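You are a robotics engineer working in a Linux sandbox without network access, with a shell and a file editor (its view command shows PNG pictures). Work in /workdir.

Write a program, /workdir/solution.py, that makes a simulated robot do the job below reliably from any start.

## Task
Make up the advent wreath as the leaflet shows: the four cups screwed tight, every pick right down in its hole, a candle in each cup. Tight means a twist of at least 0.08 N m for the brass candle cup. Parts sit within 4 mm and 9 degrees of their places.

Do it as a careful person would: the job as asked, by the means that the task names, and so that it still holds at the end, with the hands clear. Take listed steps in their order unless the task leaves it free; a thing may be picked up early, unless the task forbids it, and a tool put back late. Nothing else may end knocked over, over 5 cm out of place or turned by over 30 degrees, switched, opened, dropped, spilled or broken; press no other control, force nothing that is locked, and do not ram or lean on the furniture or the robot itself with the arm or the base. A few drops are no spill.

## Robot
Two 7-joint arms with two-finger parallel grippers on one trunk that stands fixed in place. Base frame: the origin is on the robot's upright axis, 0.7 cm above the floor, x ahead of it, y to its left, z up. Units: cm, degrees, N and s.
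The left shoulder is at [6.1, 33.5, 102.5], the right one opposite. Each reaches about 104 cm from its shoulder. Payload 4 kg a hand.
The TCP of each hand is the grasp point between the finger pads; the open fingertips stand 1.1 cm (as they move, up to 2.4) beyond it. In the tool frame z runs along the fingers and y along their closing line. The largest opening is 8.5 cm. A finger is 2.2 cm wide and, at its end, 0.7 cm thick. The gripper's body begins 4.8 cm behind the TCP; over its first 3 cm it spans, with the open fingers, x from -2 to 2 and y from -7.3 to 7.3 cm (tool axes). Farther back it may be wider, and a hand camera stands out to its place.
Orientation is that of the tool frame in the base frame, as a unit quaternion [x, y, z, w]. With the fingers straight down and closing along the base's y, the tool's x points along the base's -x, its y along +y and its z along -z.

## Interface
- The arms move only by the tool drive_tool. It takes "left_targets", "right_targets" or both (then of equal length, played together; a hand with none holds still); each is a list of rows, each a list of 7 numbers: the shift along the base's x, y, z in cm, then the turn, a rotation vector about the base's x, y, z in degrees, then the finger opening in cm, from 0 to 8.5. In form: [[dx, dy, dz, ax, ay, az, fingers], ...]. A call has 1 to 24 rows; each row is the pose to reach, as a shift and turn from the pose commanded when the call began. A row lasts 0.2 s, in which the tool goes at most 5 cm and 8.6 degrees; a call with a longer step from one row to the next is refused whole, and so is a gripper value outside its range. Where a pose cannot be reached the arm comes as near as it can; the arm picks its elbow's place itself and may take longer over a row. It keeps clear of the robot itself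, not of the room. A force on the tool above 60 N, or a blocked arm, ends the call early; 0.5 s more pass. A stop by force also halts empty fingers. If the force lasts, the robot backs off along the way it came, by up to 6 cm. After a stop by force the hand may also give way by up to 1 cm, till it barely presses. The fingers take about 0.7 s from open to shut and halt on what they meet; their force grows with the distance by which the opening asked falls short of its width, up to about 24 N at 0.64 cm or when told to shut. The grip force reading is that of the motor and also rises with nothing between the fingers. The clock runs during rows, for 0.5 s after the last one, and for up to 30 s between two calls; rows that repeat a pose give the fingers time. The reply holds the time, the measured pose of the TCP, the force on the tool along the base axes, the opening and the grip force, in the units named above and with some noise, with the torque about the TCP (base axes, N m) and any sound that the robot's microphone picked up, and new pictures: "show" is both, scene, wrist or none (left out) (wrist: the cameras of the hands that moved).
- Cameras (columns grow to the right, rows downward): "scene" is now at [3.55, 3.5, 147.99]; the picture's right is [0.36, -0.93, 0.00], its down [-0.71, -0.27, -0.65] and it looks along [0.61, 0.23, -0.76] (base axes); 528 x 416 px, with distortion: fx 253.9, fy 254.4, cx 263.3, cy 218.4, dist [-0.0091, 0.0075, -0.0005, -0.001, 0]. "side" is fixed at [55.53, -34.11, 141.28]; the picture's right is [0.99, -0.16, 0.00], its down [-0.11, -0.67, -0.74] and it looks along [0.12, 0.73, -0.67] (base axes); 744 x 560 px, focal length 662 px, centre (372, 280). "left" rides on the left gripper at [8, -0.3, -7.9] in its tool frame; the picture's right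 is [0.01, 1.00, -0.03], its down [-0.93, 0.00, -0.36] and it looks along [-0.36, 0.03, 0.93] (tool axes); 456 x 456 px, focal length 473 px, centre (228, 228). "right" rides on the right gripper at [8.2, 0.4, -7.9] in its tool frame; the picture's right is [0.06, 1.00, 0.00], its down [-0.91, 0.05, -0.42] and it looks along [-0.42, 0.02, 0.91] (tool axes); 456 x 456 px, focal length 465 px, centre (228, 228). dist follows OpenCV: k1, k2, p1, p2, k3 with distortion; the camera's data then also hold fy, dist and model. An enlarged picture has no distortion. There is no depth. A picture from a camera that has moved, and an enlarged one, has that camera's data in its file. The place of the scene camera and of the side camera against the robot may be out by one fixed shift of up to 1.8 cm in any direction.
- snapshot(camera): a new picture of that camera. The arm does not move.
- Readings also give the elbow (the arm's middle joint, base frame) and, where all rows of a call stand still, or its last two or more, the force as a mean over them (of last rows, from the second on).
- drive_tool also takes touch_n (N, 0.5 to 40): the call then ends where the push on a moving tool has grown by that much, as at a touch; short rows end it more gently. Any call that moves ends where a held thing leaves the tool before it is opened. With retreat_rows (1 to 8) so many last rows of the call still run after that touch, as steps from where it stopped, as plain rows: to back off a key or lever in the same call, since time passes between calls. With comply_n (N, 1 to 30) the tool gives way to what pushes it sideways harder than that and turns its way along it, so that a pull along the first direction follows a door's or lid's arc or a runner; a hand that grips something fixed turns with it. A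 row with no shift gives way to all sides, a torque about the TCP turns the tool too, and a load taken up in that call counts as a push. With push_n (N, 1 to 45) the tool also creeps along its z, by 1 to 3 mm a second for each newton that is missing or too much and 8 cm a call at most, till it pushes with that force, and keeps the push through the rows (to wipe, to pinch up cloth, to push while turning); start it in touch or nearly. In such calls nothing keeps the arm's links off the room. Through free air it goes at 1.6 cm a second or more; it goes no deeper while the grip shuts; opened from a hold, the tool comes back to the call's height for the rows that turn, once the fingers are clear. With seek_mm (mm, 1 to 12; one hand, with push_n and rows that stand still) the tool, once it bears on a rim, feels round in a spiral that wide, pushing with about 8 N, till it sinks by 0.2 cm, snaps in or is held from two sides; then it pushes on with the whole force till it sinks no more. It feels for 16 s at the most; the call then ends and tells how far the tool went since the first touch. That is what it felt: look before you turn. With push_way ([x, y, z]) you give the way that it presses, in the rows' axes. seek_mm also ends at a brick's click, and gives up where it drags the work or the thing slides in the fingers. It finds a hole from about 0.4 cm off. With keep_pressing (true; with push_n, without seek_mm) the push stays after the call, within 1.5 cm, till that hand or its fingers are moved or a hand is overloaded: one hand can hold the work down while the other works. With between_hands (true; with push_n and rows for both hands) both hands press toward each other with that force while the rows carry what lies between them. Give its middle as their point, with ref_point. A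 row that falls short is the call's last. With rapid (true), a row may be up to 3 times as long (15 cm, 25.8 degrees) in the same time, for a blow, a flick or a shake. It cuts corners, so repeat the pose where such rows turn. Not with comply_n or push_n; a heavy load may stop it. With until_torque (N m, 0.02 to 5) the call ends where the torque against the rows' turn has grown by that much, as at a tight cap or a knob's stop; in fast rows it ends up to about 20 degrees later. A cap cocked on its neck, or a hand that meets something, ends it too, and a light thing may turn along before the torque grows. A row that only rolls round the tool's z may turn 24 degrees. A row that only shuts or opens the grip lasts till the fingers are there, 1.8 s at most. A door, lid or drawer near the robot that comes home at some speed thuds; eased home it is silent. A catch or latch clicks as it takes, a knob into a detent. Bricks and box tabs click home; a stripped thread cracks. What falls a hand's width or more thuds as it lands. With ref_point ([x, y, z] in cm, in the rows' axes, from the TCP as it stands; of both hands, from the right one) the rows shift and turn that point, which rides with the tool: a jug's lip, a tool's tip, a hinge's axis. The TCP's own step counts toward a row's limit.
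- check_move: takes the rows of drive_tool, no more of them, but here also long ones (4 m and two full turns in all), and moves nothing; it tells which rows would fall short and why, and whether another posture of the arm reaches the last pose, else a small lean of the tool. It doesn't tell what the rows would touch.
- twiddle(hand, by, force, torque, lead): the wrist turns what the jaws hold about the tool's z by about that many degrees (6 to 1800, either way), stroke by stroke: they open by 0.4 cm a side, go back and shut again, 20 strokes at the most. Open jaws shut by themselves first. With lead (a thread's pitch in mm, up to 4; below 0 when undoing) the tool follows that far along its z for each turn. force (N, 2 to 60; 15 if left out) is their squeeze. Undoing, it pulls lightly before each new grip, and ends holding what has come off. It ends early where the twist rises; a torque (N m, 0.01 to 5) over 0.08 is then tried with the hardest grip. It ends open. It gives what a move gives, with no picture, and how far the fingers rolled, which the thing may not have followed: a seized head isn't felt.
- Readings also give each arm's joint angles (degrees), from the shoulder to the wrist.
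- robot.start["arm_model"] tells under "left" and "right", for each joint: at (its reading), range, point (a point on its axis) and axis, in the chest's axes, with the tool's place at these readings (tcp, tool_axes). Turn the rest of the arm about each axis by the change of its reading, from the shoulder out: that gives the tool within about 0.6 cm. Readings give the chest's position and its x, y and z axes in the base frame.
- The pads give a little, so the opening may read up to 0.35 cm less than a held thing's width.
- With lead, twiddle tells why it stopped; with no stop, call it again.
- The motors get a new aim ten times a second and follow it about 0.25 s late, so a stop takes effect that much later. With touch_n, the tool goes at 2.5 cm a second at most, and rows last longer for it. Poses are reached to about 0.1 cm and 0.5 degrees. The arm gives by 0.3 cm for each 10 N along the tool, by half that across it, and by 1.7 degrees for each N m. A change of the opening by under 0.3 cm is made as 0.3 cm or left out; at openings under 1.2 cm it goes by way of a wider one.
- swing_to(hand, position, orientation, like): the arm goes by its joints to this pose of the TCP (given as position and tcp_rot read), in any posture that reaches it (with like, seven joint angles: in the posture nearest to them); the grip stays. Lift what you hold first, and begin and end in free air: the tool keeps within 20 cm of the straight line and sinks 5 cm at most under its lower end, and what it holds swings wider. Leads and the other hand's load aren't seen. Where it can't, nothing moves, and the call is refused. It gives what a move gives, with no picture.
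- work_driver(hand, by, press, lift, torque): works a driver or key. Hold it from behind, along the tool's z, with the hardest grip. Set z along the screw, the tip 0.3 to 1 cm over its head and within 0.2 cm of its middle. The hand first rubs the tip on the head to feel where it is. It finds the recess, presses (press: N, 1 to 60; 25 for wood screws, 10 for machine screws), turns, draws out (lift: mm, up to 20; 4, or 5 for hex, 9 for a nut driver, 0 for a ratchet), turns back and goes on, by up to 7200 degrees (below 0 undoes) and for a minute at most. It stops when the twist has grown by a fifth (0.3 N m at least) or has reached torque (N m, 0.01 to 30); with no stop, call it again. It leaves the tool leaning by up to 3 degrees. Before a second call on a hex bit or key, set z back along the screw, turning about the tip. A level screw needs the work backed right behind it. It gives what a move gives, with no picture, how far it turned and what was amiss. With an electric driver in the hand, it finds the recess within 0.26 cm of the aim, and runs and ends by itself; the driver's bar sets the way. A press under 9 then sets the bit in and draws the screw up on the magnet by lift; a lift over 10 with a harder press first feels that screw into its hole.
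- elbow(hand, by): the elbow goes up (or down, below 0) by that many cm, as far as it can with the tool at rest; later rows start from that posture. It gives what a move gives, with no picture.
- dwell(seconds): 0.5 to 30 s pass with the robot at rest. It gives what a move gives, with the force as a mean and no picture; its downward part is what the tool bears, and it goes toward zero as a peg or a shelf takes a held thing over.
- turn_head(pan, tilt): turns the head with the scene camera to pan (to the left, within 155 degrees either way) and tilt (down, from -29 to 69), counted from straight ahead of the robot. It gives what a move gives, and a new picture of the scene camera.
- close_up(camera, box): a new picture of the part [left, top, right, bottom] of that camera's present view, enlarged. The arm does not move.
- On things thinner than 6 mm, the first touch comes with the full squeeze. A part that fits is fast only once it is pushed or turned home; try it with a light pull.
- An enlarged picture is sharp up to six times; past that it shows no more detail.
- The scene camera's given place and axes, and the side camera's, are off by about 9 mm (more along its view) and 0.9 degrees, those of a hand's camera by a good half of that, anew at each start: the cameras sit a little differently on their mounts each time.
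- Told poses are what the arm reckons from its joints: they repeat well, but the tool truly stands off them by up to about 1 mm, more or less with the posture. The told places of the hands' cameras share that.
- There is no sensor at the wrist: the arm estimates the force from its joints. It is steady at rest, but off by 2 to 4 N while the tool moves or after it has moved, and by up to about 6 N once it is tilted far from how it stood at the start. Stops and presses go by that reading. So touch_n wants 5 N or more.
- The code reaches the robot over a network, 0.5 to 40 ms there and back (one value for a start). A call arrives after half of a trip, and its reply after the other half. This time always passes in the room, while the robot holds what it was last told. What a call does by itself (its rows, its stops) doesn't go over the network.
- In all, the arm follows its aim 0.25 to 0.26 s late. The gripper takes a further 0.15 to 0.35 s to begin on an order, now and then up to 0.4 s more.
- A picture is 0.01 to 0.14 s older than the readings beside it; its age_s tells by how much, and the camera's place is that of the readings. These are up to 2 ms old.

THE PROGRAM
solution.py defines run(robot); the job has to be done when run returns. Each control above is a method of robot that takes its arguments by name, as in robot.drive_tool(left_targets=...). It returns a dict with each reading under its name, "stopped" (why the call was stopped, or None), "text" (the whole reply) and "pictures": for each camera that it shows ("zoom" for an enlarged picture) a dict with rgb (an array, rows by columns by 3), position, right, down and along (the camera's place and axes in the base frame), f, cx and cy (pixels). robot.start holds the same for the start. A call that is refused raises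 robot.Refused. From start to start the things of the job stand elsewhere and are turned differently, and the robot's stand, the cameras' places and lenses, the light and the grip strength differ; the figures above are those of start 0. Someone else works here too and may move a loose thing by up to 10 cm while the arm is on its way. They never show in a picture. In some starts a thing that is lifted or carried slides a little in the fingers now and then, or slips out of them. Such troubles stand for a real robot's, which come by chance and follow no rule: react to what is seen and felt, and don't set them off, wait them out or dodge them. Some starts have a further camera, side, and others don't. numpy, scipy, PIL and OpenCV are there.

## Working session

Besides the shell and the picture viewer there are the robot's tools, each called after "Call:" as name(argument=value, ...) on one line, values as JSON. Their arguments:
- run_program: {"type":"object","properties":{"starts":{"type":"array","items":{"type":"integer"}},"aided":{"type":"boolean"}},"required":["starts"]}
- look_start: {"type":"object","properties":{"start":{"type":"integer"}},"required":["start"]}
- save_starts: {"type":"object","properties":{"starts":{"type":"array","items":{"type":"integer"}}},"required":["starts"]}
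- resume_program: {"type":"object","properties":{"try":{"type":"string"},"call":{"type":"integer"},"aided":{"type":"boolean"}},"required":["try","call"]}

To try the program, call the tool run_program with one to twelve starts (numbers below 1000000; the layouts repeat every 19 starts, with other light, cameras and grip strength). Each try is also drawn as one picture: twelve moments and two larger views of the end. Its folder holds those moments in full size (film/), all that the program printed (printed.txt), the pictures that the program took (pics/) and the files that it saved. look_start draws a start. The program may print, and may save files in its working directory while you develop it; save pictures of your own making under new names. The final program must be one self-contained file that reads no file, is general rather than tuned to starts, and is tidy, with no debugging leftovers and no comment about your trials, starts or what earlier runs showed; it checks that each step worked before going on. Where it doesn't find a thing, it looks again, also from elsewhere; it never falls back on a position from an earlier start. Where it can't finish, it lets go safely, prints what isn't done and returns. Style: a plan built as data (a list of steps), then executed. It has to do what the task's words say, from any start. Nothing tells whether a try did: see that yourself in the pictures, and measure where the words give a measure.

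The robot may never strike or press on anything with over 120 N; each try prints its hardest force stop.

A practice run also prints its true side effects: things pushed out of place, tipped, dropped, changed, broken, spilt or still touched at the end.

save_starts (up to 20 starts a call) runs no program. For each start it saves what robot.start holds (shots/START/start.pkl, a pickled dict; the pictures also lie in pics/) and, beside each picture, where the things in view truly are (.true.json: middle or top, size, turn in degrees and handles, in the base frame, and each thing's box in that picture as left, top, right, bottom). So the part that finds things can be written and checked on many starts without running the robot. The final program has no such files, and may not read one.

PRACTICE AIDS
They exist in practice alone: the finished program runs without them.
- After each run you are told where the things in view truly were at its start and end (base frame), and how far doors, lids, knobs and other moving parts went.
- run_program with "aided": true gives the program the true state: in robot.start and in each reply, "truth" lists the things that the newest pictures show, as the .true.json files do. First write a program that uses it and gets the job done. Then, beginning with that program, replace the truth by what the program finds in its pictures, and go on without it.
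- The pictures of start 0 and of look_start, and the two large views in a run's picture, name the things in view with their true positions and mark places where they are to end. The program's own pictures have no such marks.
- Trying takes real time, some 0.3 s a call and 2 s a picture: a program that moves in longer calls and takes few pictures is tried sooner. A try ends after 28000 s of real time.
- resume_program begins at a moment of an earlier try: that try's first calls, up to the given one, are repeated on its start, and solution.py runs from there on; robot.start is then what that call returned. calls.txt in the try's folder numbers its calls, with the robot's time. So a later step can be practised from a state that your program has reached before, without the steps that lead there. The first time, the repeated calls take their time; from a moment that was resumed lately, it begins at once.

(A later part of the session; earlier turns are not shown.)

```bash
cd /workdir; cat > summ.py <<'E'
import pickle,json,glob,numpy as np,sys
for s in range(20):
    d=pickle.load(open(f'shots/{s}/start.pkl','rb'))
    if s==0:
        for k,v in d.items():
            if k!='pictures': print(k,':',v)
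        for k,v in d['pictures'].items(): print(k,{a:(b if a!='rgb' else b.shape) for a,b in v.items()})
    th={}
    for f in glob.glob(f'shots/{s}/pics/*.true.json'):
        for t in json.load(open(f))['things']:
            th[(t['name'],tuple(t['centre']))]=t
    print('==',s,list(d['pictures']),d['left_position'],d['right_position'],d['head pan, tilt'],d['chest position'])
    names=sorted(set(k[0] for k in th))
    for n in names:
        ts=[t for k,t in th.items() if k[0]==n]
        print('  ',n,ts[0]['size'],ts[0]['foot_top_z'],[tuple(t['centre'][:2]) for t in ts], ts[0]['yaw'] if len(ts)==1 else '', [t['tilt'] for t in ts if t['tilt']])
E
python3 summ.py
```

```text
stopped : None
text : time_s: 0.0
left_position: [46.51, 42.05, 103.42]
left_tcp_rot: [0.0, 1.0, -0.001, 0.001]
left_ft_force: [0.0, 0.0, 0.0]
left_wrist_torque: [0.0, 0.0, 0.0]
left_width: 8.52
left_grip_force: 0.1
left_joint angles: [9.8, 16.3, 30.2, 91.3, -8.5, 74.6, -158.3]
left_elbow: [18.09, 31.6, 142.81]
right_position: [45.6, -5.91, 99.13]
right_tcp_rot: [0.0, 1.0, 0.0, 0.0]
right_ft_force: [0.0, 0.0, 0.0]
right_wrist_torque: [0.0, 0.0, 0.0]
right_width: 8.52
right_grip_force: 0.1
right_joint angles: [20.7, 27.5, -21.2, 82.8, 10.1, 71.6, 137.1]
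right_elbow: [24.2, -26.7, 139.9]
chest position: [-0.0, 0.01, 102.48]
chest axes: [[1.0, 0.0001, 0.0], [-0.0001, 1.0, 0.0], [0.0, 0.0, 1.0]]
head pan, tilt: [20.9, 49.1]
time_s : 0.0
left_position : [46.51, 42.05, 103.42]
left_tcp_rot : [0.0, 1.0, -0.001, 0.001]
left_ft_force : [0.0, 0.0, 0.0]
left_wrist_torque : [0.0, 0.0, 0.0]
left_width : 8.52
left_grip_force : 0.1
left_joint angles : [9.8, 16.3, 30.2, 91.3, -8.5, 74.6, -158.3]
left_elbow : [18.09, 31.6, 142.81]
right_position : [45.6, -5.91, 99.13]
right_tcp_rot : [0.0, 1.0, 0.0, 0.0]
right_ft_force : [0.0, 0.0, 0.0]
right_wrist_torque : [0.0, 0.0, 0.0]
right_width : 8.52
right_grip_force : 0.1
right_joint angles : [20.7, 27.5, -21.2, 82.8, 10.1, 71.6, 137.1]
right_elbow : [24.2, -26.7, 139.9]
chest position : [-0.0, 0.01, 102.48]
chest axes : [[1.0, 0.0001, 0.0], [-0.0001, 1.0, 0.0], [0.0, 0.0, 1.0]]
head pan, tilt : [20.9, 49.1]
arm_model : {'left': {'at': [9.79, 16.32, 30.16, 91.27, -8.51, 74.62, -158.33], 'range': [[-175.0, 175.0], [-126.0, 126.0], [-175.0, 175.0], [2.0, 145.0], [-175.0, 175.0], [-117.0, 117.0], [-175.0, 175.0]], 'point': [[6.0, 33.0, -12.84], [6.09, 33.53, 0.0], [12.03, 33.15, 20.19], [18.06, 31.55, 40.29], [36.96, 38.35, 34.69], [46.47, 42.1, 31.9], [46.5, 42.06, 15.15]], 'axis': [[0.0, 0.0, -1.0], [0.1701, 0.9854, 0.0], [0.277, -0.0478, 0.9597], [-0.3281, 0.934, 0.1412], [0.8968, 0.355, -0.2642], [-0.3684, 0.9297, -0.0015], [0.0015, -0.001, -1.0]], 'slides': [False, False, False, False, False, False, False], 'tcp': [46.52, 42.05, 0.95], 'tool_axes': [[-1.0, 0.001, -0.0015], [0.001, 1.0, -0.001], [0.0015, -0.001, -1.0]]}, 'right': {'at': [20.71, 27.52, -21.23, 82.79, 10.14, 71.58, 137.06], 'range': [[-175.0, 175.0], [-126.0, 126.0], [-175.0, 175.0], [2.0, 145.0], [-175.0, 175.0], [-117.0, 117.0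], [-175.0, 175.0]], 'point': [[6.0, -33.0, -12.84], [6.19, -33.5, 0.0], [15.51, -30.66, 18.66], [24.2, -26.74, 37.42], [38.27, -12.78, 30.95], [45.61, -5.92, 27.6], [45.6, -5.9, 10.85]], 'axis': [[0.0, 0.0, 1.0], [-0.3536, 0.9354, 0.0], [-0.4322, -0.1634, -0.8869], [-0.63, 0.7583, 0.1673], [-0.6944, -0.6466, 0.3159], [-0.6814, 0.7319, 0.0002], [0.0, -0.0002, 1.0]], 'slides': [False, False, False, False, False, False, False], 'tcp': [45.6, -5.9, -3.35], 'tool_axes': [[-1.0, -0.0002, 0.0], [-0.0002, 1.0, 0.0002], [0.0, 0.0002, -1.0]]}}
scene {'position': array([  3.55,   3.5 , 147.99]), 'right': array([ 0.3567, -0.9342,  0.    ]), 'down': array([-0.7064, -0.2698, -0.6543]), 'along': array([ 0.6113,  0.2334, -0.7562]), 'f': 253.9, 'cx': 263.3, 'cy': 218.4, 'fy': 254.4, 'dist': array([-0.0091,  0.0075, -0.0005, -0.001 ,  0.    ]), 'model': 'radial', 'age_s': 0.047, 'rgb': (416, 528, 3)}
right {'position': array([ 37.44,  -5.57, 107.06]), 'right': array([-5.930e-02,  9.982e-01,  6.000e-04]), 'down': array([0.9072, 0.0536, 0.4173]), 'along': array([ 0.4165,  0.0253, -0.9088]), 'f': 465.1, 'cx': 228.0, 'cy': 228.0, 'age_s': 0.036, 'rgb': (456, 456, 3)}
left {'position': array([ 38.4 ,  41.71, 111.21]), 'right': array([-0.0091,  0.9995,  0.0322]), 'down': array([ 0.9314, -0.0033,  0.3641]), 'along': array([ 0.364 ,  0.0333, -0.9308]), 'f': 473.4, 'cx': 228.0, 'cy': 228.0, 'age_s': 0.034, 'rgb': (456, 456, 3)}
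side {'position': array([ 55.53, -34.11, 141.28]), 'right': array([ 0.9867, -0.1623,  0.    ]), 'down': array([-0.1095, -0.6656, -0.7382]), 'along': array([ 0.1198,  0.7285, -0.6745]), 'f': 662.5, 'cx': 372.0, 'cy': 280.0, 'age_s': 0.038, 'rgb': (560, 744, 3)}
== 0 ['scene', 'right', 'left', 'side'] [46.51, 42.05, 103.42] [45.6, -5.91, 99.13] [20.9, 49.1] [-0.0, 0.01, 102.48]
   boxwood pick [4.1, 3.9, 5.1] [73.8, 78.9] [(56.9, 1.9), (64.0, 2.9), (71.2, 3.9), (78.4, 4.9)]  []
   brass candle cup [3.7, 3.7, 3.0] [73.3, 76.2] [(45.8, 33.1), (49.6, 26.5), (52.5, 17.3)]  []
   frosted cone pick [3.0, 3.0, 5.7] [73.8, 79.5] [(60.0, 37.4), (71.7, 43.1)]  []
   large birch slice [20.4, 20.4, 5.4] [73.3, 78.6] [(66.1, 21.5)] -65.0 []
   silver ball pick [3.0, 3.0, 5.1] [73.8, 78.9] [(54.2, 34.5), (65.9, 40.2)]  []
   tall red candle [2.0, 1.9, 10.2] [73.8, 84.0] [(46.3, 43.0), (52.4, 45.2), (58.5, 47.5), (64.6, 49.8)]  []
== 1 ['scene', 'right', 'left', 'side'] [53.31, 37.41, 101.18] [45.31, -7.75, 102.55] [11.6, 49.2] [-0.0, 0.0, 102.48]
   boxwood pick [4.4, 4.2, 5.5] [74.0, 79.5] [(56.3, -13.8), (64.1, -13.1), (71.9, -12.4), (79.7, -11.7)]  []
   brass candle cup [4.0, 4.0, 3.2] [73.4, 76.6] [(53.7, 24.1), (53.4, 15.2), (56.5, 5.1)]  []
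   frosted cone pick [3.2, 3.2, 6.1] [74.0, 80.1] [(66.7, 27.7), (80.3, 24.1)]  []
   large birch slice [22.1, 22.1, 5.8] [73.4, 79.2] [(69.7, 11.6)] -85.0 []
   silver ball pick [3.2, 3.2, 5.5] [74.0, 79.5] [(59.9, 29.4), (73.5, 25.9)]  []
   tall red candle [2.2, 2.1, 11.0] [74.0, 85.0] [(54.2, 38.9), (61.2, 38.3), (68.2, 37.6), (75.2, 37.0)]  []
== 2 ['scene', 'right', 'left', 'side'] [50.73, 19.57, 102.53] [41.67, -19.38, 108.16] [6.6, 46.4] [0.01, -0.01, 102.49]
   boxwood pick [4.6, 4.4, 5.8] [73.7, 79.5] [(72.6, -26.7), (77.1, -19.7), (81.5, -12.8), (85.9, -5.9)]  []
   brass candle cup [4.2, 4.2, 3.4] [73.1, 76.5] [(45.5, -8.1), (50.1, -12.6), (57.3, -18.2)]  []
   frosted cone pick [3.4, 3.4, 6.4] [73.7, 80.1] [(46.0, 6.6), (54.4, 18.7)]  []
   large birch slice [23.2, 23.2, 6.1] [73.1, 79.2] [(62.7, -3.1)] -24.0 []
   silver ball pick [3.4, 3.4, 5.8] [73.7, 79.5] [(41.8, 0.5), (53.6, 12.4)]  []
   tall red candle [2.3, 2.2, 11.6] [73.7, 85.3] [(37.2, 6.4), (40.0, 13.2), (42.9, 20.0), (45.7, 26.8)]  []
== 3 ['scene', 'right', 'left', 'side'] [53.02, 39.83, 107.19] [52.25, -14.99, 99.28] [9.3, 51.0] [-0.01, 0.0, 102.47]
   boxwood pick [4.7, 4.5, 5.9] [73.9, 79.8] [(56.6, -10.3), (64.9, -10.8), (73.2, -11.4), (81.5, -11.9)]  []
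   brass candle cup [4.3, 4.3, 3.4] [73.3, 76.7] [(46.8, 26.4), (49.8, 15.7), (53.1, 3.6)]  []
   frosted cone pick [3.4, 3.4, 6.5] [73.9, 80.4] [(60.8, 29.4), (74.2, 35.8)]  []
   large birch slice [23.4, 23.4, 6.2] [73.3, 79.4] [(66.4, 12.5)] -97.0 []
   silver ball pick [3.4, 3.4, 5.9] [73.9, 79.8] [(54.1, 26.2), (67.5, 32.6)]  []
   tall red candle [2.3, 2.2, 11.7] [73.9, 85.6] [(52.6, 37.4), (59.6, 40.1), (66.5, 42.8), (73.5, 45.5)]  []
== 4 ['scene', 'right', 'left', 'side'] [46.05, 28.81, 103.98] [51.96, -15.74, 102.41] [10.9, 50.7] [0.01, 0.01, 102.47]
   boxwood pick [4.2, 4.0, 5.2] [74.1, 79.3] [(57.6, -16.9), (64.7, -15.0), (71.8, -13.0), (78.9, -11.1)]  []
   brass candle cup [3.8, 3.8, 3.0] [73.5, 76.6] [(52.0, 16.2), (53.7, 5.2), (54.8, -3.6)]  []
   frosted cone pick [3.0, 3.0, 5.8] [74.1, 79.9] [(64.8, 22.5), (77.5, 26.3)]  []
   large birch slice [20.8, 20.8, 5.5] [73.5, 79.0] [(69.9, 7.2)] -67.0 []
   silver ball pick [3.0, 3.0, 5.2] [74.1, 79.3] [(58.5, 20.6), (71.2, 24.4)]  []
   tall red candle [2.1, 2.0, 10.4] [74.1, 84.5] [(64.2, 33.5), (70.8, 34.2), (77.4, 34.9), (84.0, 35.6)]  []
== 5 ['scene', 'right', 'left', 'side'] [50.64, 19.89, 99.52] [47.71, -26.08, 108.36] [-6.6, 51.2] [0.01, 0.02, 102.48]
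   boxwood pick [4.3, 4.1, 5.4] [74.3, 79.7] [(57.2, -28.4), (64.7, -26.7), (72.2, -25.0), (79.7, -23.3)]  []
   brass candle cup [3.9, 3.9, 3.2] [73.7, 76.8] [(51.5, 3.7), (54.8, -6.3), (52.7, -16.4)]  []
   frosted cone pick [3.2, 3.2, 6.0] [74.3, 80.3] [(65.5, 12.5), (79.0, 15.2)]  []
   large birch slice [21.7, 21.7, 5.7] [73.7, 79.4] [(69.1, -6.7)] -95.0 []
   silver ball pick [3.2, 3.2, 5.4] [74.3, 79.7] [(58.7, 11.2), (74.5, 9.5)]  []
   tall red candle [2.2, 2.1, 10.8] [74.3, 85.1] [(57.0, 17.5), (63.4, 20.2), (69.7, 22.9), (76.1, 25.6)]  []
== 6 ['scene', 'right', 'left', 'side'] [41.92, 18.84, 108.7] [51.69, -16.88, 103.5] [9.6, 61.2] [-0.02, -0.0, 102.47]
   boxwood pick [4.3, 4.1, 5.4] [74.6, 80.1] [(69.1, -21.4), (73.6, -15.2), (78.0, -8.9), (82.5, -2.7)]  []
   brass candle cup [3.9, 3.9, 3.1] [74.1, 77.2] [(43.4, -2.9), (49.1, 4.7), (52.7, -9.6)]  []
   frosted cone pick [3.1, 3.1, 6.0] [74.6, 80.6] [(43.5, 10.8), (49.2, 23.3)]  []
   large birch slice [21.6, 21.6, 5.7] [74.1, 79.8] [(64.3, 2.2)] -24.0 []
   silver ball pick [3.1, 3.1, 5.4] [74.1, 79.5] [(37.3, 4.9), (46.4, 17.0)]  []
   tall red candle [2.2, 2.1, 10.8] [74.6, 85.5] [(30.9, 12.2), (35.5, 17.4), (40.0, 22.5), (44.6, 27.7)]  []
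== 7 ['scene', 'right', 'left', 'side'] [48.25, 25.06, 101.66] [49.96, -21.4, 102.97] [8.7, 50.7] [0.0, 0.0, 102.49]
   boxwood pick [4.1, 3.9, 5.1] [73.7, 78.8] [(59.4, -21.7), (66.7, -21.6), (73.9, -21.5), (81.1, -21.3)]  []
   brass candle cup [3.7, 3.7, 3.0] [73.1, 76.1] [(55.3, 9.4), (57.8, 1.2), (55.8, -3.8)]  []
   frosted cone pick [3.0, 3.0, 5.7] [73.7, 79.3] [(62.1, 19.8), (74.9, 17.6)]  []
   large birch slice [20.4, 20.4, 5.4] [73.1, 78.5] [(72.3, 2.3)] 24.0 []
   silver ball pick [3.0, 3.0, 5.1] [73.7, 78.8] [(55.7, 20.9), (68.5, 18.7)]  []
   tall red candle [2.0, 1.9, 10.2] [73.7, 83.9] [(56.1, 29.8), (62.5, 29.0), (68.9, 28.1), (75.3, 27.3)]  []
== 8 ['scene', 'right', 'left', 'side'] [48.72, 24.03, 105.88] [51.13, -18.39, 100.54] [4.5, 54.8] [-0.0, -0.01, 102.48]
   boxwood pick [4.5, 4.3, 5.7] [74.6, 80.2] [(70.3, -23.9), (75.4, -17.7), (80.4, -11.4), (85.5, -5.2)]  []
   brass candle cup [4.1, 4.1, 3.3] [74.0, 77.2] [(42.3, -5.3), (50.3, -10.9), (57.9, -14.6)]  []
   frosted cone pick [3.3, 3.3, 6.3] [74.6, 80.8] [(46.3, 7.3), (54.1, 19.4)]  []
   large birch slice [22.6, 22.6, 6.0] [74.0, 79.9] [(65.8, 0.8)] -40.0 []
   silver ball pick [3.3, 3.3, 5.7] [74.6, 80.2] [(42.4, 1.2), (50.2, 13.3)]  []
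   tall red candle [2.3, 2.1, 11.3] [74.6, 85.9] [(31.8, 4.2), (36.0, 10.1), (40.1, 16.0), (44.3, 21.8)]  []
== 9 ['scene', 'right', 'left', 'side'] [47.39, 47.04, 104.82] [37.27, -5.19, 103.56] [19.9, 45.7] [-0.03, -0.01, 102.48]
   boxwood pick [4.5, 4.3, 5.7] [75.5, 81.1] [(63.8, 3.0), (71.6, 5.0), (79.4, 7.1), (87.2, 9.1)]  []
   brass candle cup [4.1, 4.1, 3.3] [74.8, 78.1] [(53.1, 31.1), (53.1, 23.3), (57.2, 16.6)]  []
   frosted cone pick [3.3, 3.3, 6.3] [75.5, 81.8] [(63.2, 39.7), (76.2, 46.1)]  []
   large birch slice [22.7, 22.7, 6.0] [74.8, 80.8] [(72.8, 24.0)] -87.0 []
   silver ball pick [3.3, 3.3, 5.7] [75.5, 81.1] [(56.7, 36.5), (69.7, 42.9)]  []
   tall red candle [2.3, 2.2, 11.4] [75.5, 86.8] [(53.7, 45.0), (60.1, 48.4), (66.5, 51.7), (72.9, 55.1)]  []
== 10 ['scene', 'right', 'left', 'side'] [45.99, 28.91, 109.91] [44.89, -10.08, 108.44] [6.2, 50.0] [-0.01, 0.02, 102.48]
   boxwood pick [4.2, 4.0, 5.2] [74.7, 79.9] [(58.6, -11.0), (65.7, -8.8), (72.8, -6.5), (79.9, -4.2)]  []
   brass candle cup [3.8, 3.8, 3.1] [74.1, 77.2] [(51.0, 21.8), (50.5, 13.0), (51.5, 7.3)]  []
   frosted cone pick [3.1, 3.1, 5.8] [74.7, 80.5] [(58.1, 30.4), (71.2, 32.8)]  []
   large birch slice [21.0, 21.0, 5.5] [74.1, 79.6] [(68.9, 15.4)] -71.0 []
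   silver ball pick [3.1, 3.1, 5.2] [74.7, 79.9] [(51.5, 29.2), (64.7, 31.6)]  []
   tall red candle [2.1, 2.0, 10.5] [74.7, 85.2] [(55.5, 37.6), (62.0, 39.0), (68.5, 40.4), (75.1, 41.8)]  []
== 11 ['scene', 'right', 'left', 'side'] [42.01, 34.54, 108.56] [37.37, -4.17, 104.09] [23.2, 41.8] [0.01, -0.02, 102.48]
   boxwood pick [4.6, 4.3, 5.7] [74.2, 79.9] [(64.0, -7.8), (71.8, -5.7), (79.6, -3.5), (87.4, -1.4)]  []
   brass candle cup [4.1, 4.1, 3.3] [73.6, 76.9] [(54.2, 23.1), (56.8, 14.9), (56.7, 8.1)]  []
   frosted cone pick [3.3, 3.3, 6.3] [74.2, 80.5] [(61.3, 31.4), (75.8, 32.4)]  []
   large birch slice [22.8, 22.8, 6.0] [73.6, 79.6] [(75.9, 14.9)] -88.0 []
   silver ball pick [3.3, 3.3, 5.7] [74.2, 79.9] [(54.1, 30.9), (68.6, 31.9)]  []
   tall red candle [2.3, 2.2, 11.4] [74.2, 85.6] [(53.2, 42.9), (60.4, 42.6), (67.7, 42.2), (74.9, 41.9)]  []
== 12 ['scene', 'right', 'left', 'side'] [50.84, 19.28, 101.68] [49.06, -23.27, 102.14] [5.9, 49.5] [-0.0, -0.0, 102.49]
   boxwood pick [4.8, 4.5, 5.9] [74.1, 80.1] [(55.8, -22.9), (63.8, -20.1), (71.7, -17.4), (79.7, -14.6)]  []
   brass candle cup [4.3, 4.3, 3.5] [73.5, 76.9] [(53.1, 6.2), (51.6, -1.9), (54.8, -7.3)]  []
   frosted cone pick [3.5, 3.5, 6.6] [74.1, 80.7] [(62.0, 17.0), (77.1, 16.6)]  []
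   large birch slice [23.8, 23.8, 6.3] [73.5, 79.7] [(70.1, -0.8)] -83.0 []
   silver ball pick [3.5, 3.5, 5.9] [74.1, 80.1] [(54.4, 17.3), (69.5, 16.8)]  []
   tall red candle [2.4, 2.3, 11.9] [74.1, 86.0] [(58.9, 24.5), (66.5, 24.9), (74.0, 25.2), (81.6, 25.6)]  []
== 13 ['scene', 'right', 'left', 'side'] [43.81, 13.96, 109.01] [47.76, -25.98, 105.95] [-18.1, 47.2] [0.0, -0.0, 102.48]
   boxwood pick [4.1, 3.9, 5.2] [74.8, 80.0] [(50.6, -29.8), (57.9, -30.8), (65.2, -31.7), (72.4, -32.7)]  []
   brass candle cup [3.8, 3.8, 3.0] [74.2, 77.2] [(53.5, 7.2), (53.1, -0.2), (53.2, -8.0)]  []
   frosted cone pick [3.0, 3.0, 5.7] [74.8, 80.5] [(66.8, 8.1), (79.9, 6.6)]  []
   large birch slice [20.7, 20.7, 5.4] [74.2, 79.7] [(67.1, -11.0)] -98.0 []
   silver ball pick [3.0, 3.0, 5.2] [74.8, 80.0] [(60.3, 8.8), (73.4, 7.3)]  []
   tall red candle [2.1, 2.0, 10.3] [74.8, 85.1] [(59.6, 19.2), (66.2, 18.6), (72.7, 18.0), (79.3, 17.3)]  []
== 14 ['scene', 'right', 'left', 'side'] [49.8, 21.93, 101.25] [42.48, -17.59, 109.23] [12.3, 46.2] [-0.0, -0.0, 102.47]
   boxwood pick [4.3, 4.1, 5.3] [73.7, 79.1] [(55.8, -23.8), (63.3, -24.3), (70.8, -24.7), (78.4, -25.2)]  []
   brass candle cup [3.9, 3.9, 3.1] [73.2, 76.3] [(52.1, 9.0), (52.1, 1.6), (53.1, -4.9)]  []
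   frosted cone pick [3.1, 3.1, 5.9] [73.7, 79.7] [(67.3, 10.5), (80.5, 13.8)]  []
   large birch slice [21.3, 21.3, 5.6] [73.2, 78.8] [(67.7, -5.2)] -100.0 []
   silver ball pick [3.1, 3.1, 5.3] [73.7, 79.1] [(60.7, 8.9), (73.9, 12.2)]  []
   tall red candle [2.1, 2.0, 10.7] [73.7, 84.4] [(56.0, 20.9), (62.4, 23.3), (68.8, 25.6), (75.1, 28.0)]  []
== 15 ['scene', 'right', 'left', 'side'] [51.13, 18.47, 100.29] [48.41, -24.82, 103.33] [-13.4, 51.4] [0.01, 0.0, 102.48]
   boxwood pick [4.6, 4.4, 5.8] [75.0, 80.8] [(51.9, -22.5), (60.0, -24.0), (68.0, -25.5), (76.1, -27.0)]  []
   brass candle cup [4.2, 4.2, 3.4] [74.4, 77.8] [(54.2, 5.7), (51.8, -0.8), (51.6, -6.7)]  []
   frosted cone pick [3.4, 3.4, 6.4] [75.0, 81.4] [(64.7, 11.0), (79.4, 10.8)]  []
   large birch slice [23.1, 23.1, 6.1] [74.4, 80.5] [(70.0, -8.1)] -103.0 []
   silver ball pick [3.4, 3.4, 5.8] [75.0, 80.8] [(57.4, 11.0), (72.1, 10.9)]  []
   tall red candle [2.3, 2.2, 11.5] [75.0, 86.6] [(60.3, 19.5), (67.4, 21.4), (74.5, 23.3), (81.6, 25.3)]  []
== 16 ['scene', 'right', 'left', 'side'] [43.41, 42.05, 107.05] [53.34, -10.47, 99.23] [15.2, 53.3] [0.0, -0.01, 102.47]
   boxwood pick [4.2, 4.0, 5.2] [74.1, 79.3] [(57.4, -5.4), (63.6, -1.4), (69.9, 2.5), (76.2, 6.4)]  []
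   brass candle cup [3.8, 3.8, 3.0] [73.5, 76.6] [(49.9, 28.5), (52.3, 16.2), (53.1, 10.6)]  []
   frosted cone pick [3.0, 3.0, 5.8] [74.1, 79.9] [(60.0, 37.2), (73.2, 39.3)]  []
   large birch slice [20.9, 20.9, 5.5] [73.5, 79.0] [(66.6, 19.4)] -77.0 []
   silver ball pick [3.0, 3.0, 5.2] [74.1, 79.3] [(53.5, 36.2), (66.6, 38.3)]  []
   tall red candle [2.1, 2.0, 10.5] [74.1, 84.6] [(50.2, 42.9), (56.4, 45.4), (62.5, 47.9), (68.7, 50.4)]  []
== 17 ['scene', 'right', 'left', 'side'] [49.56, 22.34, 101.89] [49.4, -22.56, 104.18] [9.5, 51.5] [-0.02, 0.0, 102.48]
   boxwood pick [4.4, 4.2, 5.5] [75.3, 80.8] [(72.3, -23.3), (78.3, -18.4), (84.3, -13.5), (90.3, -8.7)]  []
   brass candle cup [4.0, 4.0, 3.2] [74.7, 77.9] [(50.7, -4.8), (54.5, -9.6), (59.9, -13.9)]  []
   frosted cone pick [3.2, 3.2, 6.1] [75.3, 81.4] [(50.0, 9.6), (57.4, 21.4)]  []
   large birch slice [21.8, 21.8, 5.8] [74.7, 80.5] [(68.8, -1.1)] -25.0 []
   silver ball pick [3.2, 3.2, 5.5] [75.3, 80.8] [(46.3, 3.8), (57.7, 11.5)]  []
   tall red candle [2.2, 2.1, 10.9] [75.3, 86.2] [(43.7, 13.9), (45.7, 20.6), (47.7, 27.2), (49.7, 33.8)]  []
== 18 ['scene', 'right', 'left', 'side'] [49.93, 44.81, 104.53] [45.26, -8.13, 108.18] [17.5, 47.5] [-0.0, -0.02, 102.49]
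   boxwood pick [4.2, 4.0, 5.3] [73.9, 79.2] [(60.1, -0.1), (67.5, 0.8), (74.9, 1.7), (82.3, 2.5)]  []
   brass candle cup [3.8, 3.8, 3.1] [73.3, 76.4] [(51.0, 30.0), (55.1, 19.8), (57.7, 12.7)]  []
   frosted cone pick [3.1, 3.1, 5.8] [73.9, 79.7] [(65.2, 36.4), (78.3, 39.4)]  []
   large birch slice [21.1, 21.1, 5.6] [73.3, 78.9] [(72.4, 18.4)] -81.0 []
   silver ball pick [3.1, 3.1, 5.3] [73.9, 79.1] [(58.7, 34.9), (71.8, 37.9)]  []
   tall red candle [2.1, 2.0, 10.5] [73.9, 84.4] [(50.2, 44.3), (56.7, 46.2), (63.1, 48.1), (69.5, 49.9)]  []
== 19 ['scene', 'right', 'left', 'side'] [52.61, 50.09, 101.76] [37.46, -3.19, 104.26] [21.9, 49.5] [-0.01, 0.02, 102.49]
   boxwood pick [4.1, 3.9, 5.1] [73.8, 78.9] [(56.9, 1.9), (64.0, 2.9), (71.2, 3.9), (78.4, 4.9)]  []
   brass candle cup [3.7, 3.7, 3.0] [73.3, 76.2] [(45.8, 33.1), (49.7, 26.5), (52.5, 17.3)]  []
   frosted cone pick [3.0, 3.0, 5.7] [73.8, 79.5] [(60.0, 37.3), (71.7, 43.1)]  []
   large birch slice [20.4, 20.4, 5.4] [73.3, 78.6] [(66.1, 21.5)] -65.0 []
   silver ball pick [3.0, 3.0, 5.1] [73.8, 78.9] [(54.2, 34.5), (65.9, 40.2)]  []
   tall red candle [2.0, 1.9, 10.2] [73.8, 84.0] [(46.3, 43.0), (52.4, 45.2), (58.5, 47.5), (64.6, 49.8)]  []
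```

```bash
cd /workdir; mkdir -p v; python3 -c "
from PIL import Image
for k in range(2):
    im=Image.new('RGB',(528*4,416*3))
    for i in range(12):
        s=k*12+i
        if s<20: im.paste(Image.open(f'shots/{s}/pics/000_scene.png'),(528*(i%4),416*(i//4)))
    im.save(f'v/scenes{k}.png')
"
```

```text
(no output)
```

View /workdir/v/scenes0.png

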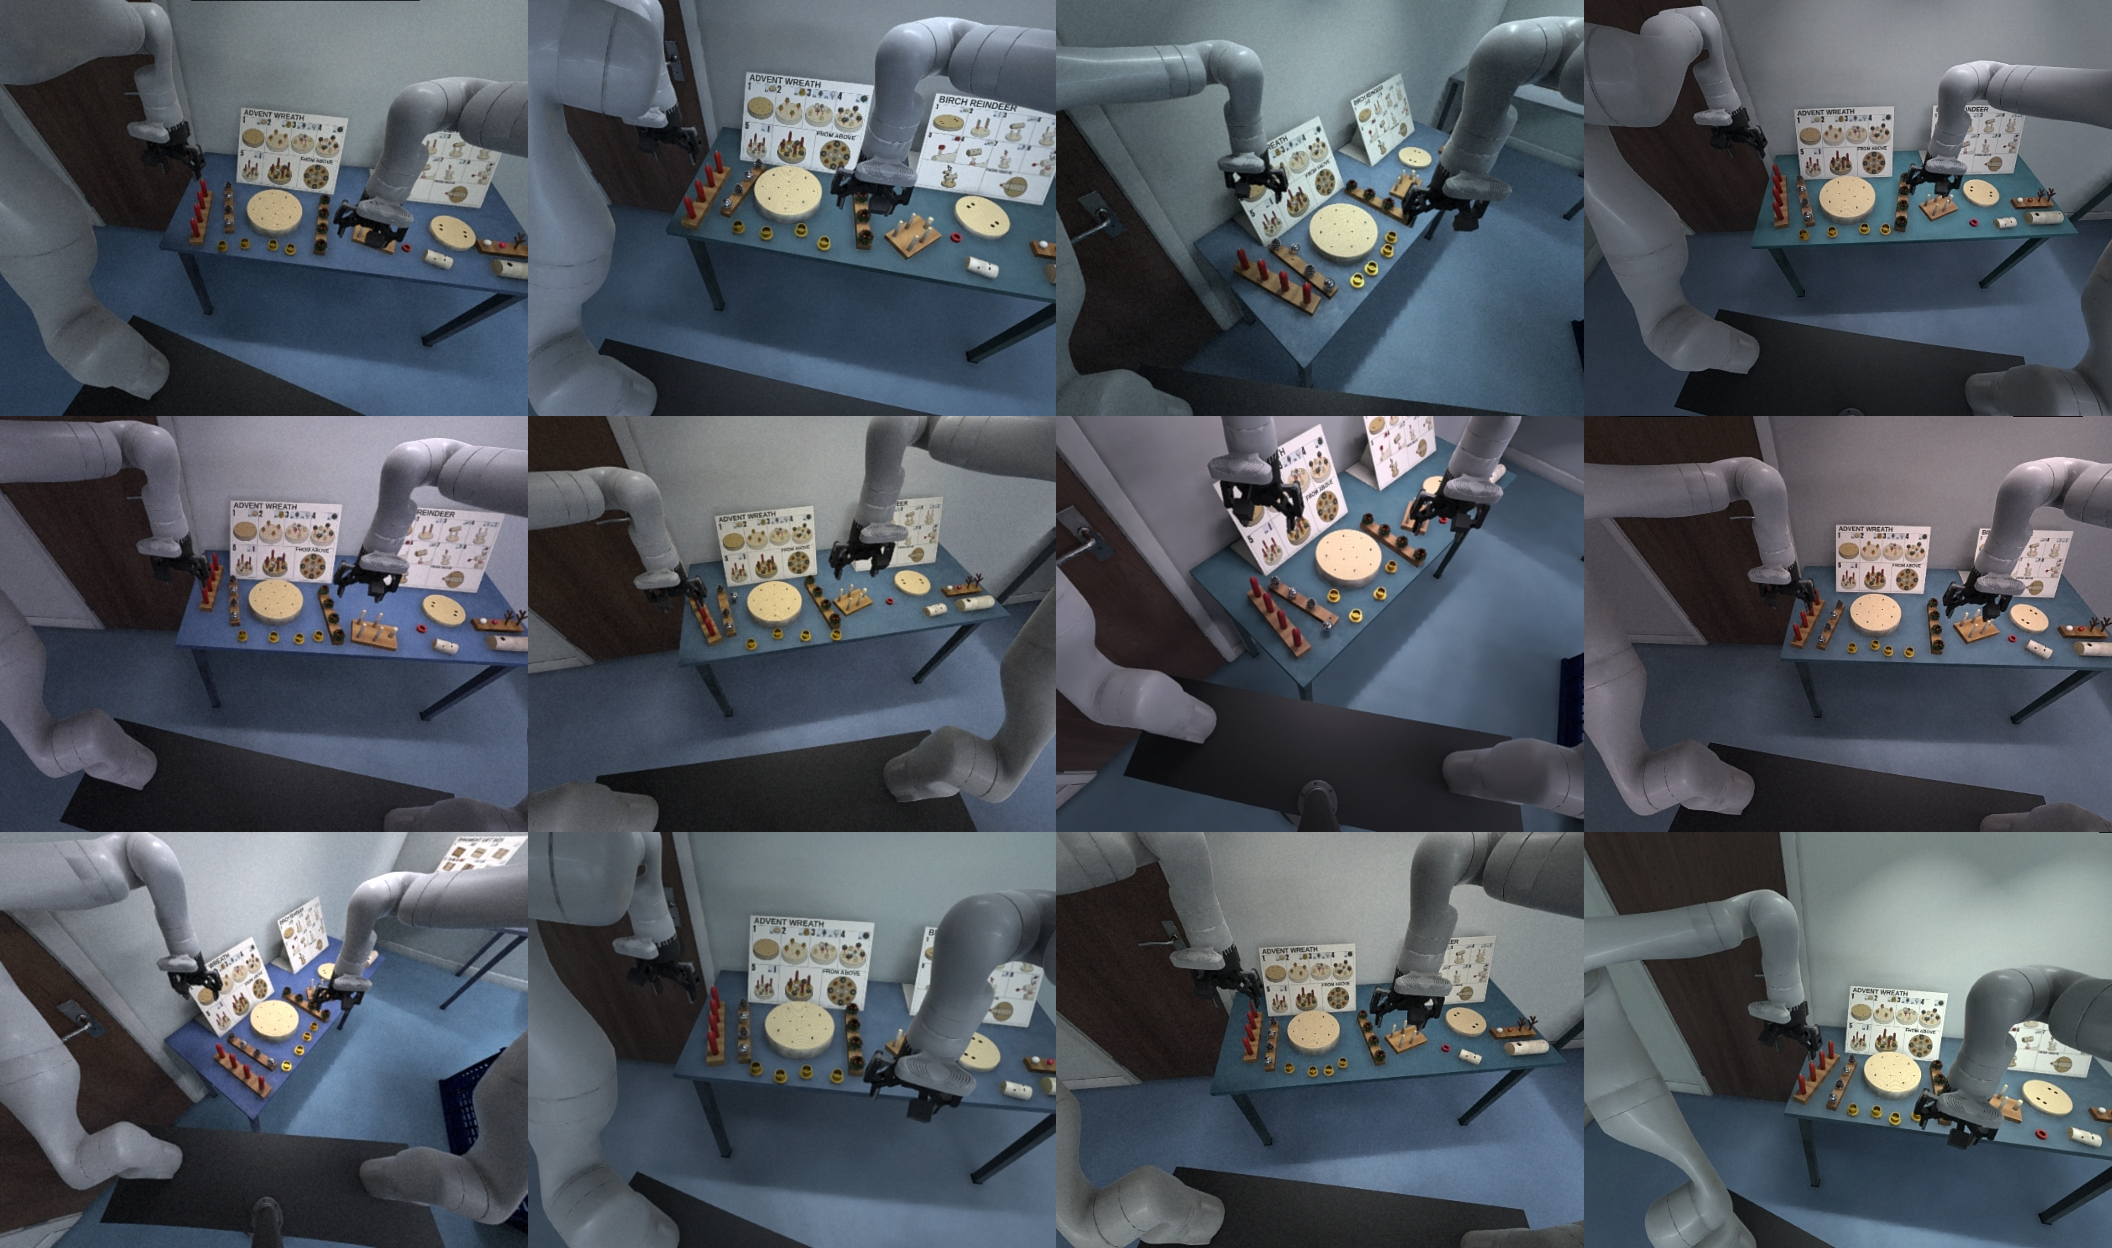

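```bash
cd /workdir; cat > solution.py <<'E'
import numpy as np
def run(robot):
    r=robot.close_up(camera='scene',box=[232,102,352,198])
    print({k:v for k,v in r['pictures']['zoom'].items() if k!='rgb'}, r['pictures']['zoom']['rgb'].shape)
    print(r['text'])
    r=robot.close_up(camera='scene',box=[236,115,296,160])
    r=robot.close_up(camera='scene',box=[288,115,348,160])
    r=robot.close_up(camera='scene',box=[236,148,296,193])
    r=robot.close_up(camera='scene',box=[288,150,348,195])
    r=robot.close_up(camera='scene',box=[180,170,340,265])
    r=robot.close_up(camera='side',box=[285,295,465,455])
    r=robot.close_up(camera='side',box=[235,390,335,490])
    r=robot.close_up(camera='side',box=[250,230,410,340])
    r=robot.close_up(camera='side',box=[190,180,370,310])
    r=robot.close_up(camera='side',box=[290,440,450,560])
    r=robot.close_up(camera='side',box=[500,300,650,460])
    print(r['pictures']['zoom']['rgb'].shape)
    r=robot.close_up(camera='left',box=[60,100,160,200])
    print(r['pictures']['zoom']['rgb'].shape)
    print(r['text'])
E
```

```text
(no output)
```

Call:
run_program(starts=[0])

```text
start 0: the program ran to its end; ended at 0 s after 13 calls; force stops 0; side effects: none; picture: runs/002_start0/film.png
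truly, at the start (base frame, cm): large birch slice middle [66.1, 21.5, 75.9], turned -65.0 degrees; tall red candle middle [46.3, 43.0, 78.9], turned -130.0 degrees; tall red candle middle [52.4, 45.2, 78.9], turned 21.0 degrees; tall red candle middle [58.5, 47.5, 78.9], turned -51.0 degrees; tall red candle middle [64.6, 49.8, 78.9], turned -179.0 degrees; silver ball pick middle [54.2, 34.5, 76.4], turned -155.0 degrees; boxwood pick middle [56.9, 1.9, 76.4], turned -156.0 degrees; frosted cone pick middle [60.0, 37.4, 76.6], turned -109.0 degrees; boxwood pick middle [64.0, 2.9, 76.4], turned 159.0 degrees; silver ball pick middle [65.9, 40.2, 76.4], turned 174.0 degrees; boxwood pick middle [71.2, 3.9, 76.4], turned 157.0 degrees; frosted cone pick middle [71.7, 43.1, 76.6], turned -80.0 degrees; boxwood pick middle [78.4, 4.9, 76.4], turned 170.0 degrees; brass candle cup middle [45.8, 33.1, 74.7], turned -163.0 degrees; brass candle cup middle [49.6, 26.5, 74.7], turned 176.0 degrees; brass candle cup middle [52.5, 17.3, 74.7], turned -94.0 degrees
truly, at the end (base frame, cm): large birch slice middle [66.1, 21.5, 75.9], turned -65.0 degrees; tall red candle middle [46.3, 43.0, 78.9], turned -130.0 degrees; tall red candle middle [52.4, 45.2, 78.9], turned 21.0 degrees; tall red candle middle [58.5, 47.5, 78.9], turned -51.0 degrees; tall red candle middle [64.6, 49.8, 78.9], turned -179.0 degrees; silver ball pick middle [54.2, 34.5, 76.4], turned -155.0 degrees; boxwood pick middle [56.9, 1.9, 76.4], turned -156.0 degrees; frosted cone pick middle [60.0, 37.4, 76.6], turned -109.0 degrees; boxwood pick middle [64.0, 2.9, 76.4], turned 159.0 degrees; silver ball pick middle [65.9, 40.2, 76.4], turned 174.0 degrees; boxwood pick middle [71.2, 3.9, 76.4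], turned 157.0 degrees; frosted cone pick middle [71.7, 43.1, 76.6], turned -80.0 degrees; boxwood pick middle [78.4, 4.9, 76.4], turned 170.0 degrees; brass candle cup middle [45.8, 33.1, 74.7], turned -163.0 degrees; brass candle cup middle [49.6, 26.5, 74.7], turned 176.0 degrees; brass candle cup middle [52.5, 17.3, 74.7], turned -94.0 degrees
{'position': array([  3.55,   3.5 , 147.99]), 'right': array([ 0.3567, -0.9342,  0.    ]), 'down': array([-0.7065, -0.2697, -0.6543]), 'along': array([ 0.6113,  0.2334, -0.7562]), 'f': 1106.4, 'cx': 138.2, 'cy': 507.3, 'age_s': 0.043} (419, 528, 3)
4.36 times; it has an f, cx and cy of its own
(560, 744, 3)
(456, 456, 3)
4.56 times; it has an f, cx and cy of its own
```

```bash
cd /workdir; ls -R runs/002_start0; cat runs/002_start0/calls.txt; cat > mont.py <<'E'
import sys
from PIL import Image, ImageDraw
out=sys.argv[1]; cols=int(sys.argv[2]); fs=sys.argv[3:]
ims=[Image.open(f).convert('RGB') for f in fs]
w=max(i.width for i in ims);h=max(i.height for i in ims)
rows=(len(ims)+cols-1)//cols
m=Image.new('RGB',(w*cols,h*rows))
for k,i in enumerate(ims):
    ImageDraw.Draw(i).text((3,3),'/'.join(fs[k].split('/')[-3::2]),fill=(255,255,0))
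    m.paste(i,(w*(k%cols),h*(k//cols)))
if m.width>2000: m=m.resize((2000,m.height*2000//m.width),Image.LANCZOS)
m.save(out)
E
cd runs/002_start0/pics; python3 ../../../mont.py /workdir/v/a.png 3 $(ls *zoom*.png | head -6); python3 ../../../mont.py /workdir/v/b.png 3 $(ls *zoom*.png | tail -7 | head -6)
```

```text
runs/002_start0:
calls.txt
film
film.png
pics
printed.txt
solution.py

runs/002_start0/film:
00_0s.png
01_0s.png
02_0s.png
03_0s.png
04_0s.png
05_0s.png
06_0s.png
07_0s.png
08_0s.png
09_0s.png
10_0s.png
11_0s.png

runs/002_start0/pics:
000_left.json
000_left.png
000_right.json
000_right.png
000_scene.json
000_scene.png
000_side.json
000_side.png
001_zoom.json
001_zoom.png
002_zoom.json
002_zoom.png
003_zoom.json
003_zoom.png
004_zoom.json
004_zoom.png
005_zoom.json
005_zoom.png
006_zoom.json
006_zoom.png
007_zoom.json
007_zoom.png
008_zoom.json
008_zoom.png
009_zoom.json
009_zoom.png
010_zoom.json
010_zoom.png
011_zoom.json
011_zoom.png
012_zoom.json
012_zoom.png
013_zoom.json
013_zoom.png
1 0.0 s close_up
2 0.1 s close_up
3 0.1 s close_up
4 0.1 s close_up
5 0.1 s close_up
6 0.1 s close_up
7 0.1 s close_up
8 0.2 s close_up
9 0.2 s close_up
10 0.2 s close_up
11 0.2 s close_up
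12 0.2 s close_up
13 0.3 s close_up
```

View /workdir/v/a.png

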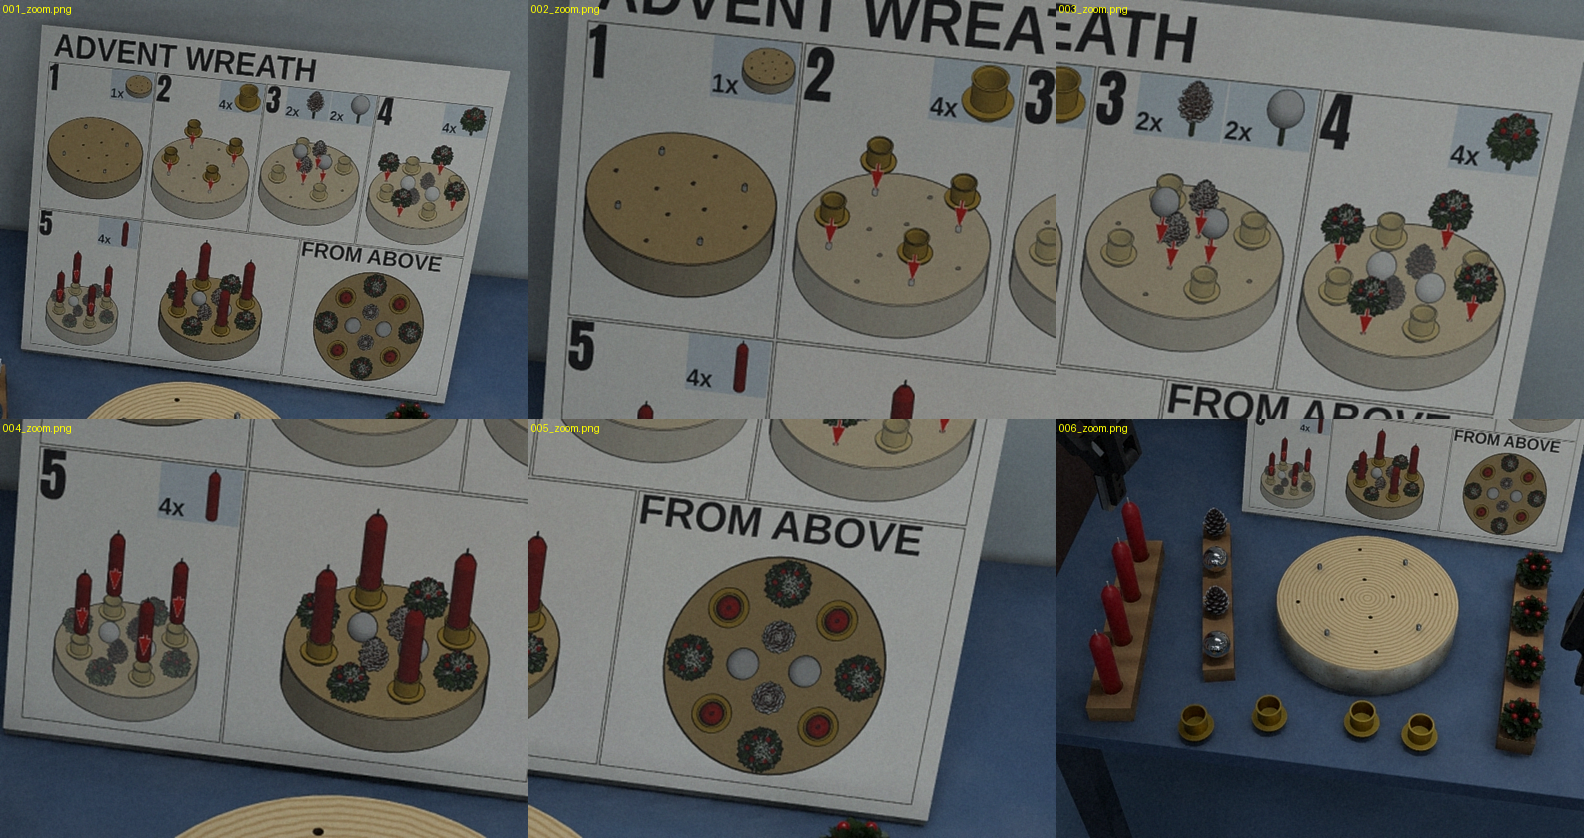

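View /workdir/v/b.png

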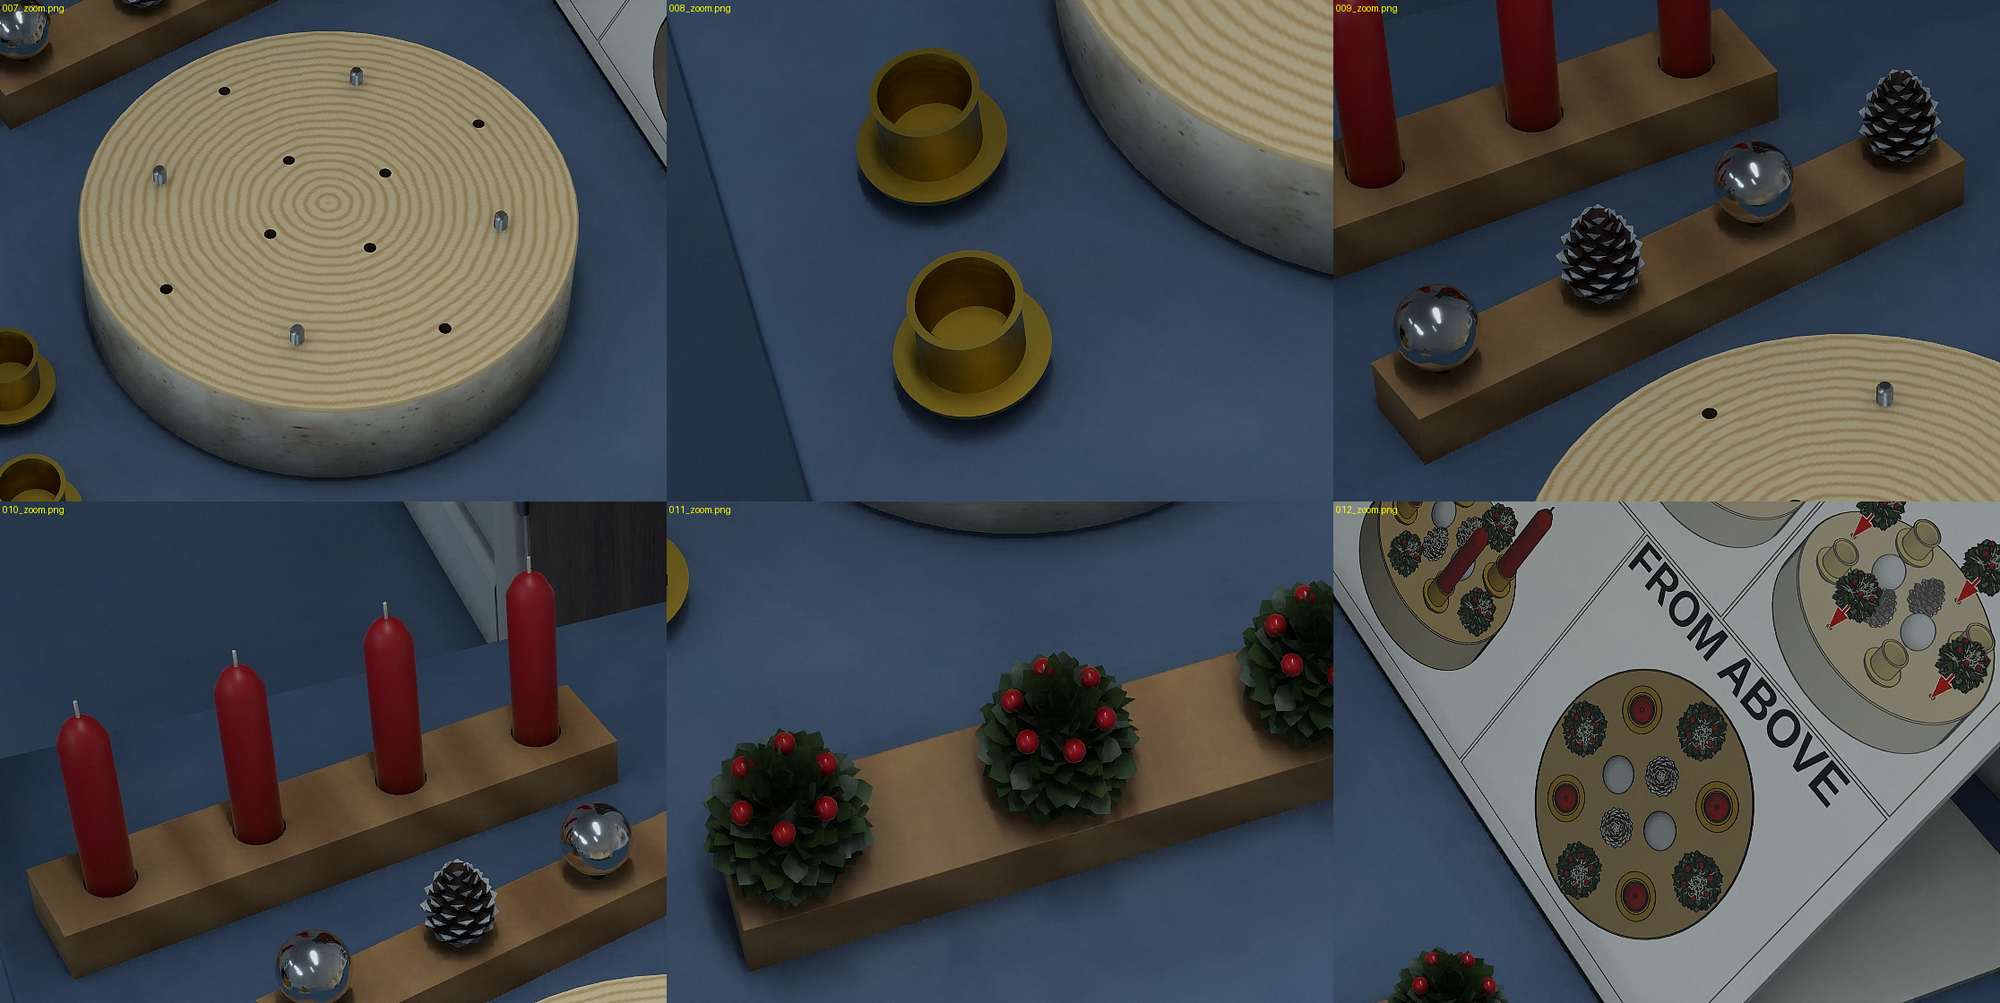

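```bash
cd /workdir; python3 mont.py v/a.png 3 shots/{2,5,6,7,17,12}/pics/000_side.png; python3 - <<'E'
import json,glob
for s in [2,5,6,17]:
    for t in json.load(open(f'/workdir/shots/{s}/pics/000_scene.true.json'))['things']:
        if 'ball' in t['name']: print(s,t)
E
```

```text
2 {'name': 'silver ball pick', 'centre': [41.8, 0.5, 76.6], 'size': [3.4, 3.4, 5.8], 'yaw': 150.0, 'tilt': 0, 'foot_top_z': [73.7, 79.5], 'box': [267, 278, 279, 290]}
2 {'name': 'silver ball pick', 'centre': [53.6, 12.4, 76.0], 'size': [3.4, 3.4, 5.8], 'yaw': 24.0, 'tilt': 0, 'foot_top_z': [73.1, 78.9], 'box': [233, 242, 244, 255]}
5 {'name': 'silver ball pick', 'centre': [58.7, 11.2, 77.0], 'size': [3.2, 3.2, 5.4], 'yaw': -61.0, 'tilt': 0, 'foot_top_z': [74.3, 79.7], 'box': [196, 206, 205, 214]}
5 {'name': 'silver ball pick', 'centre': [74.5, 9.5, 76.4], 'size': [3.2, 3.2, 5.4], 'yaw': -139.0, 'tilt': 0, 'foot_top_z': [73.7, 79.1], 'box': [202, 176, 210, 186]}
6 {'name': 'silver ball pick', 'centre': [37.3, 4.9, 76.8], 'size': [3.1, 3.1, 5.4], 'yaw': 149.0, 'tilt': 0, 'foot_top_z': [74.1, 79.5], 'box': [265, 204, 277, 216]}
6 {'name': 'silver ball pick', 'centre': [46.4, 17.0, 77.4], 'size': [3.1, 3.1, 5.4], 'yaw': 98.0, 'tilt': 0, 'foot_top_z': [74.6, 80.1], 'box': [231, 170, 241, 181]}
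17 {'name': 'silver ball pick', 'centre': [46.3, 3.8, 78.1], 'size': [3.2, 3.2, 5.5], 'yaw': -1.0, 'tilt': 0, 'foot_top_z': [75.3, 80.8], 'box': [282, 236, 291, 245]}
17 {'name': 'silver ball pick', 'centre': [57.7, 11.5, 77.5], 'size': [3.2, 3.2, 5.5], 'yaw': 152.0, 'tilt': 0, 'foot_top_z': [74.7, 80.2], 'box': [266, 210, 275, 221]}
```

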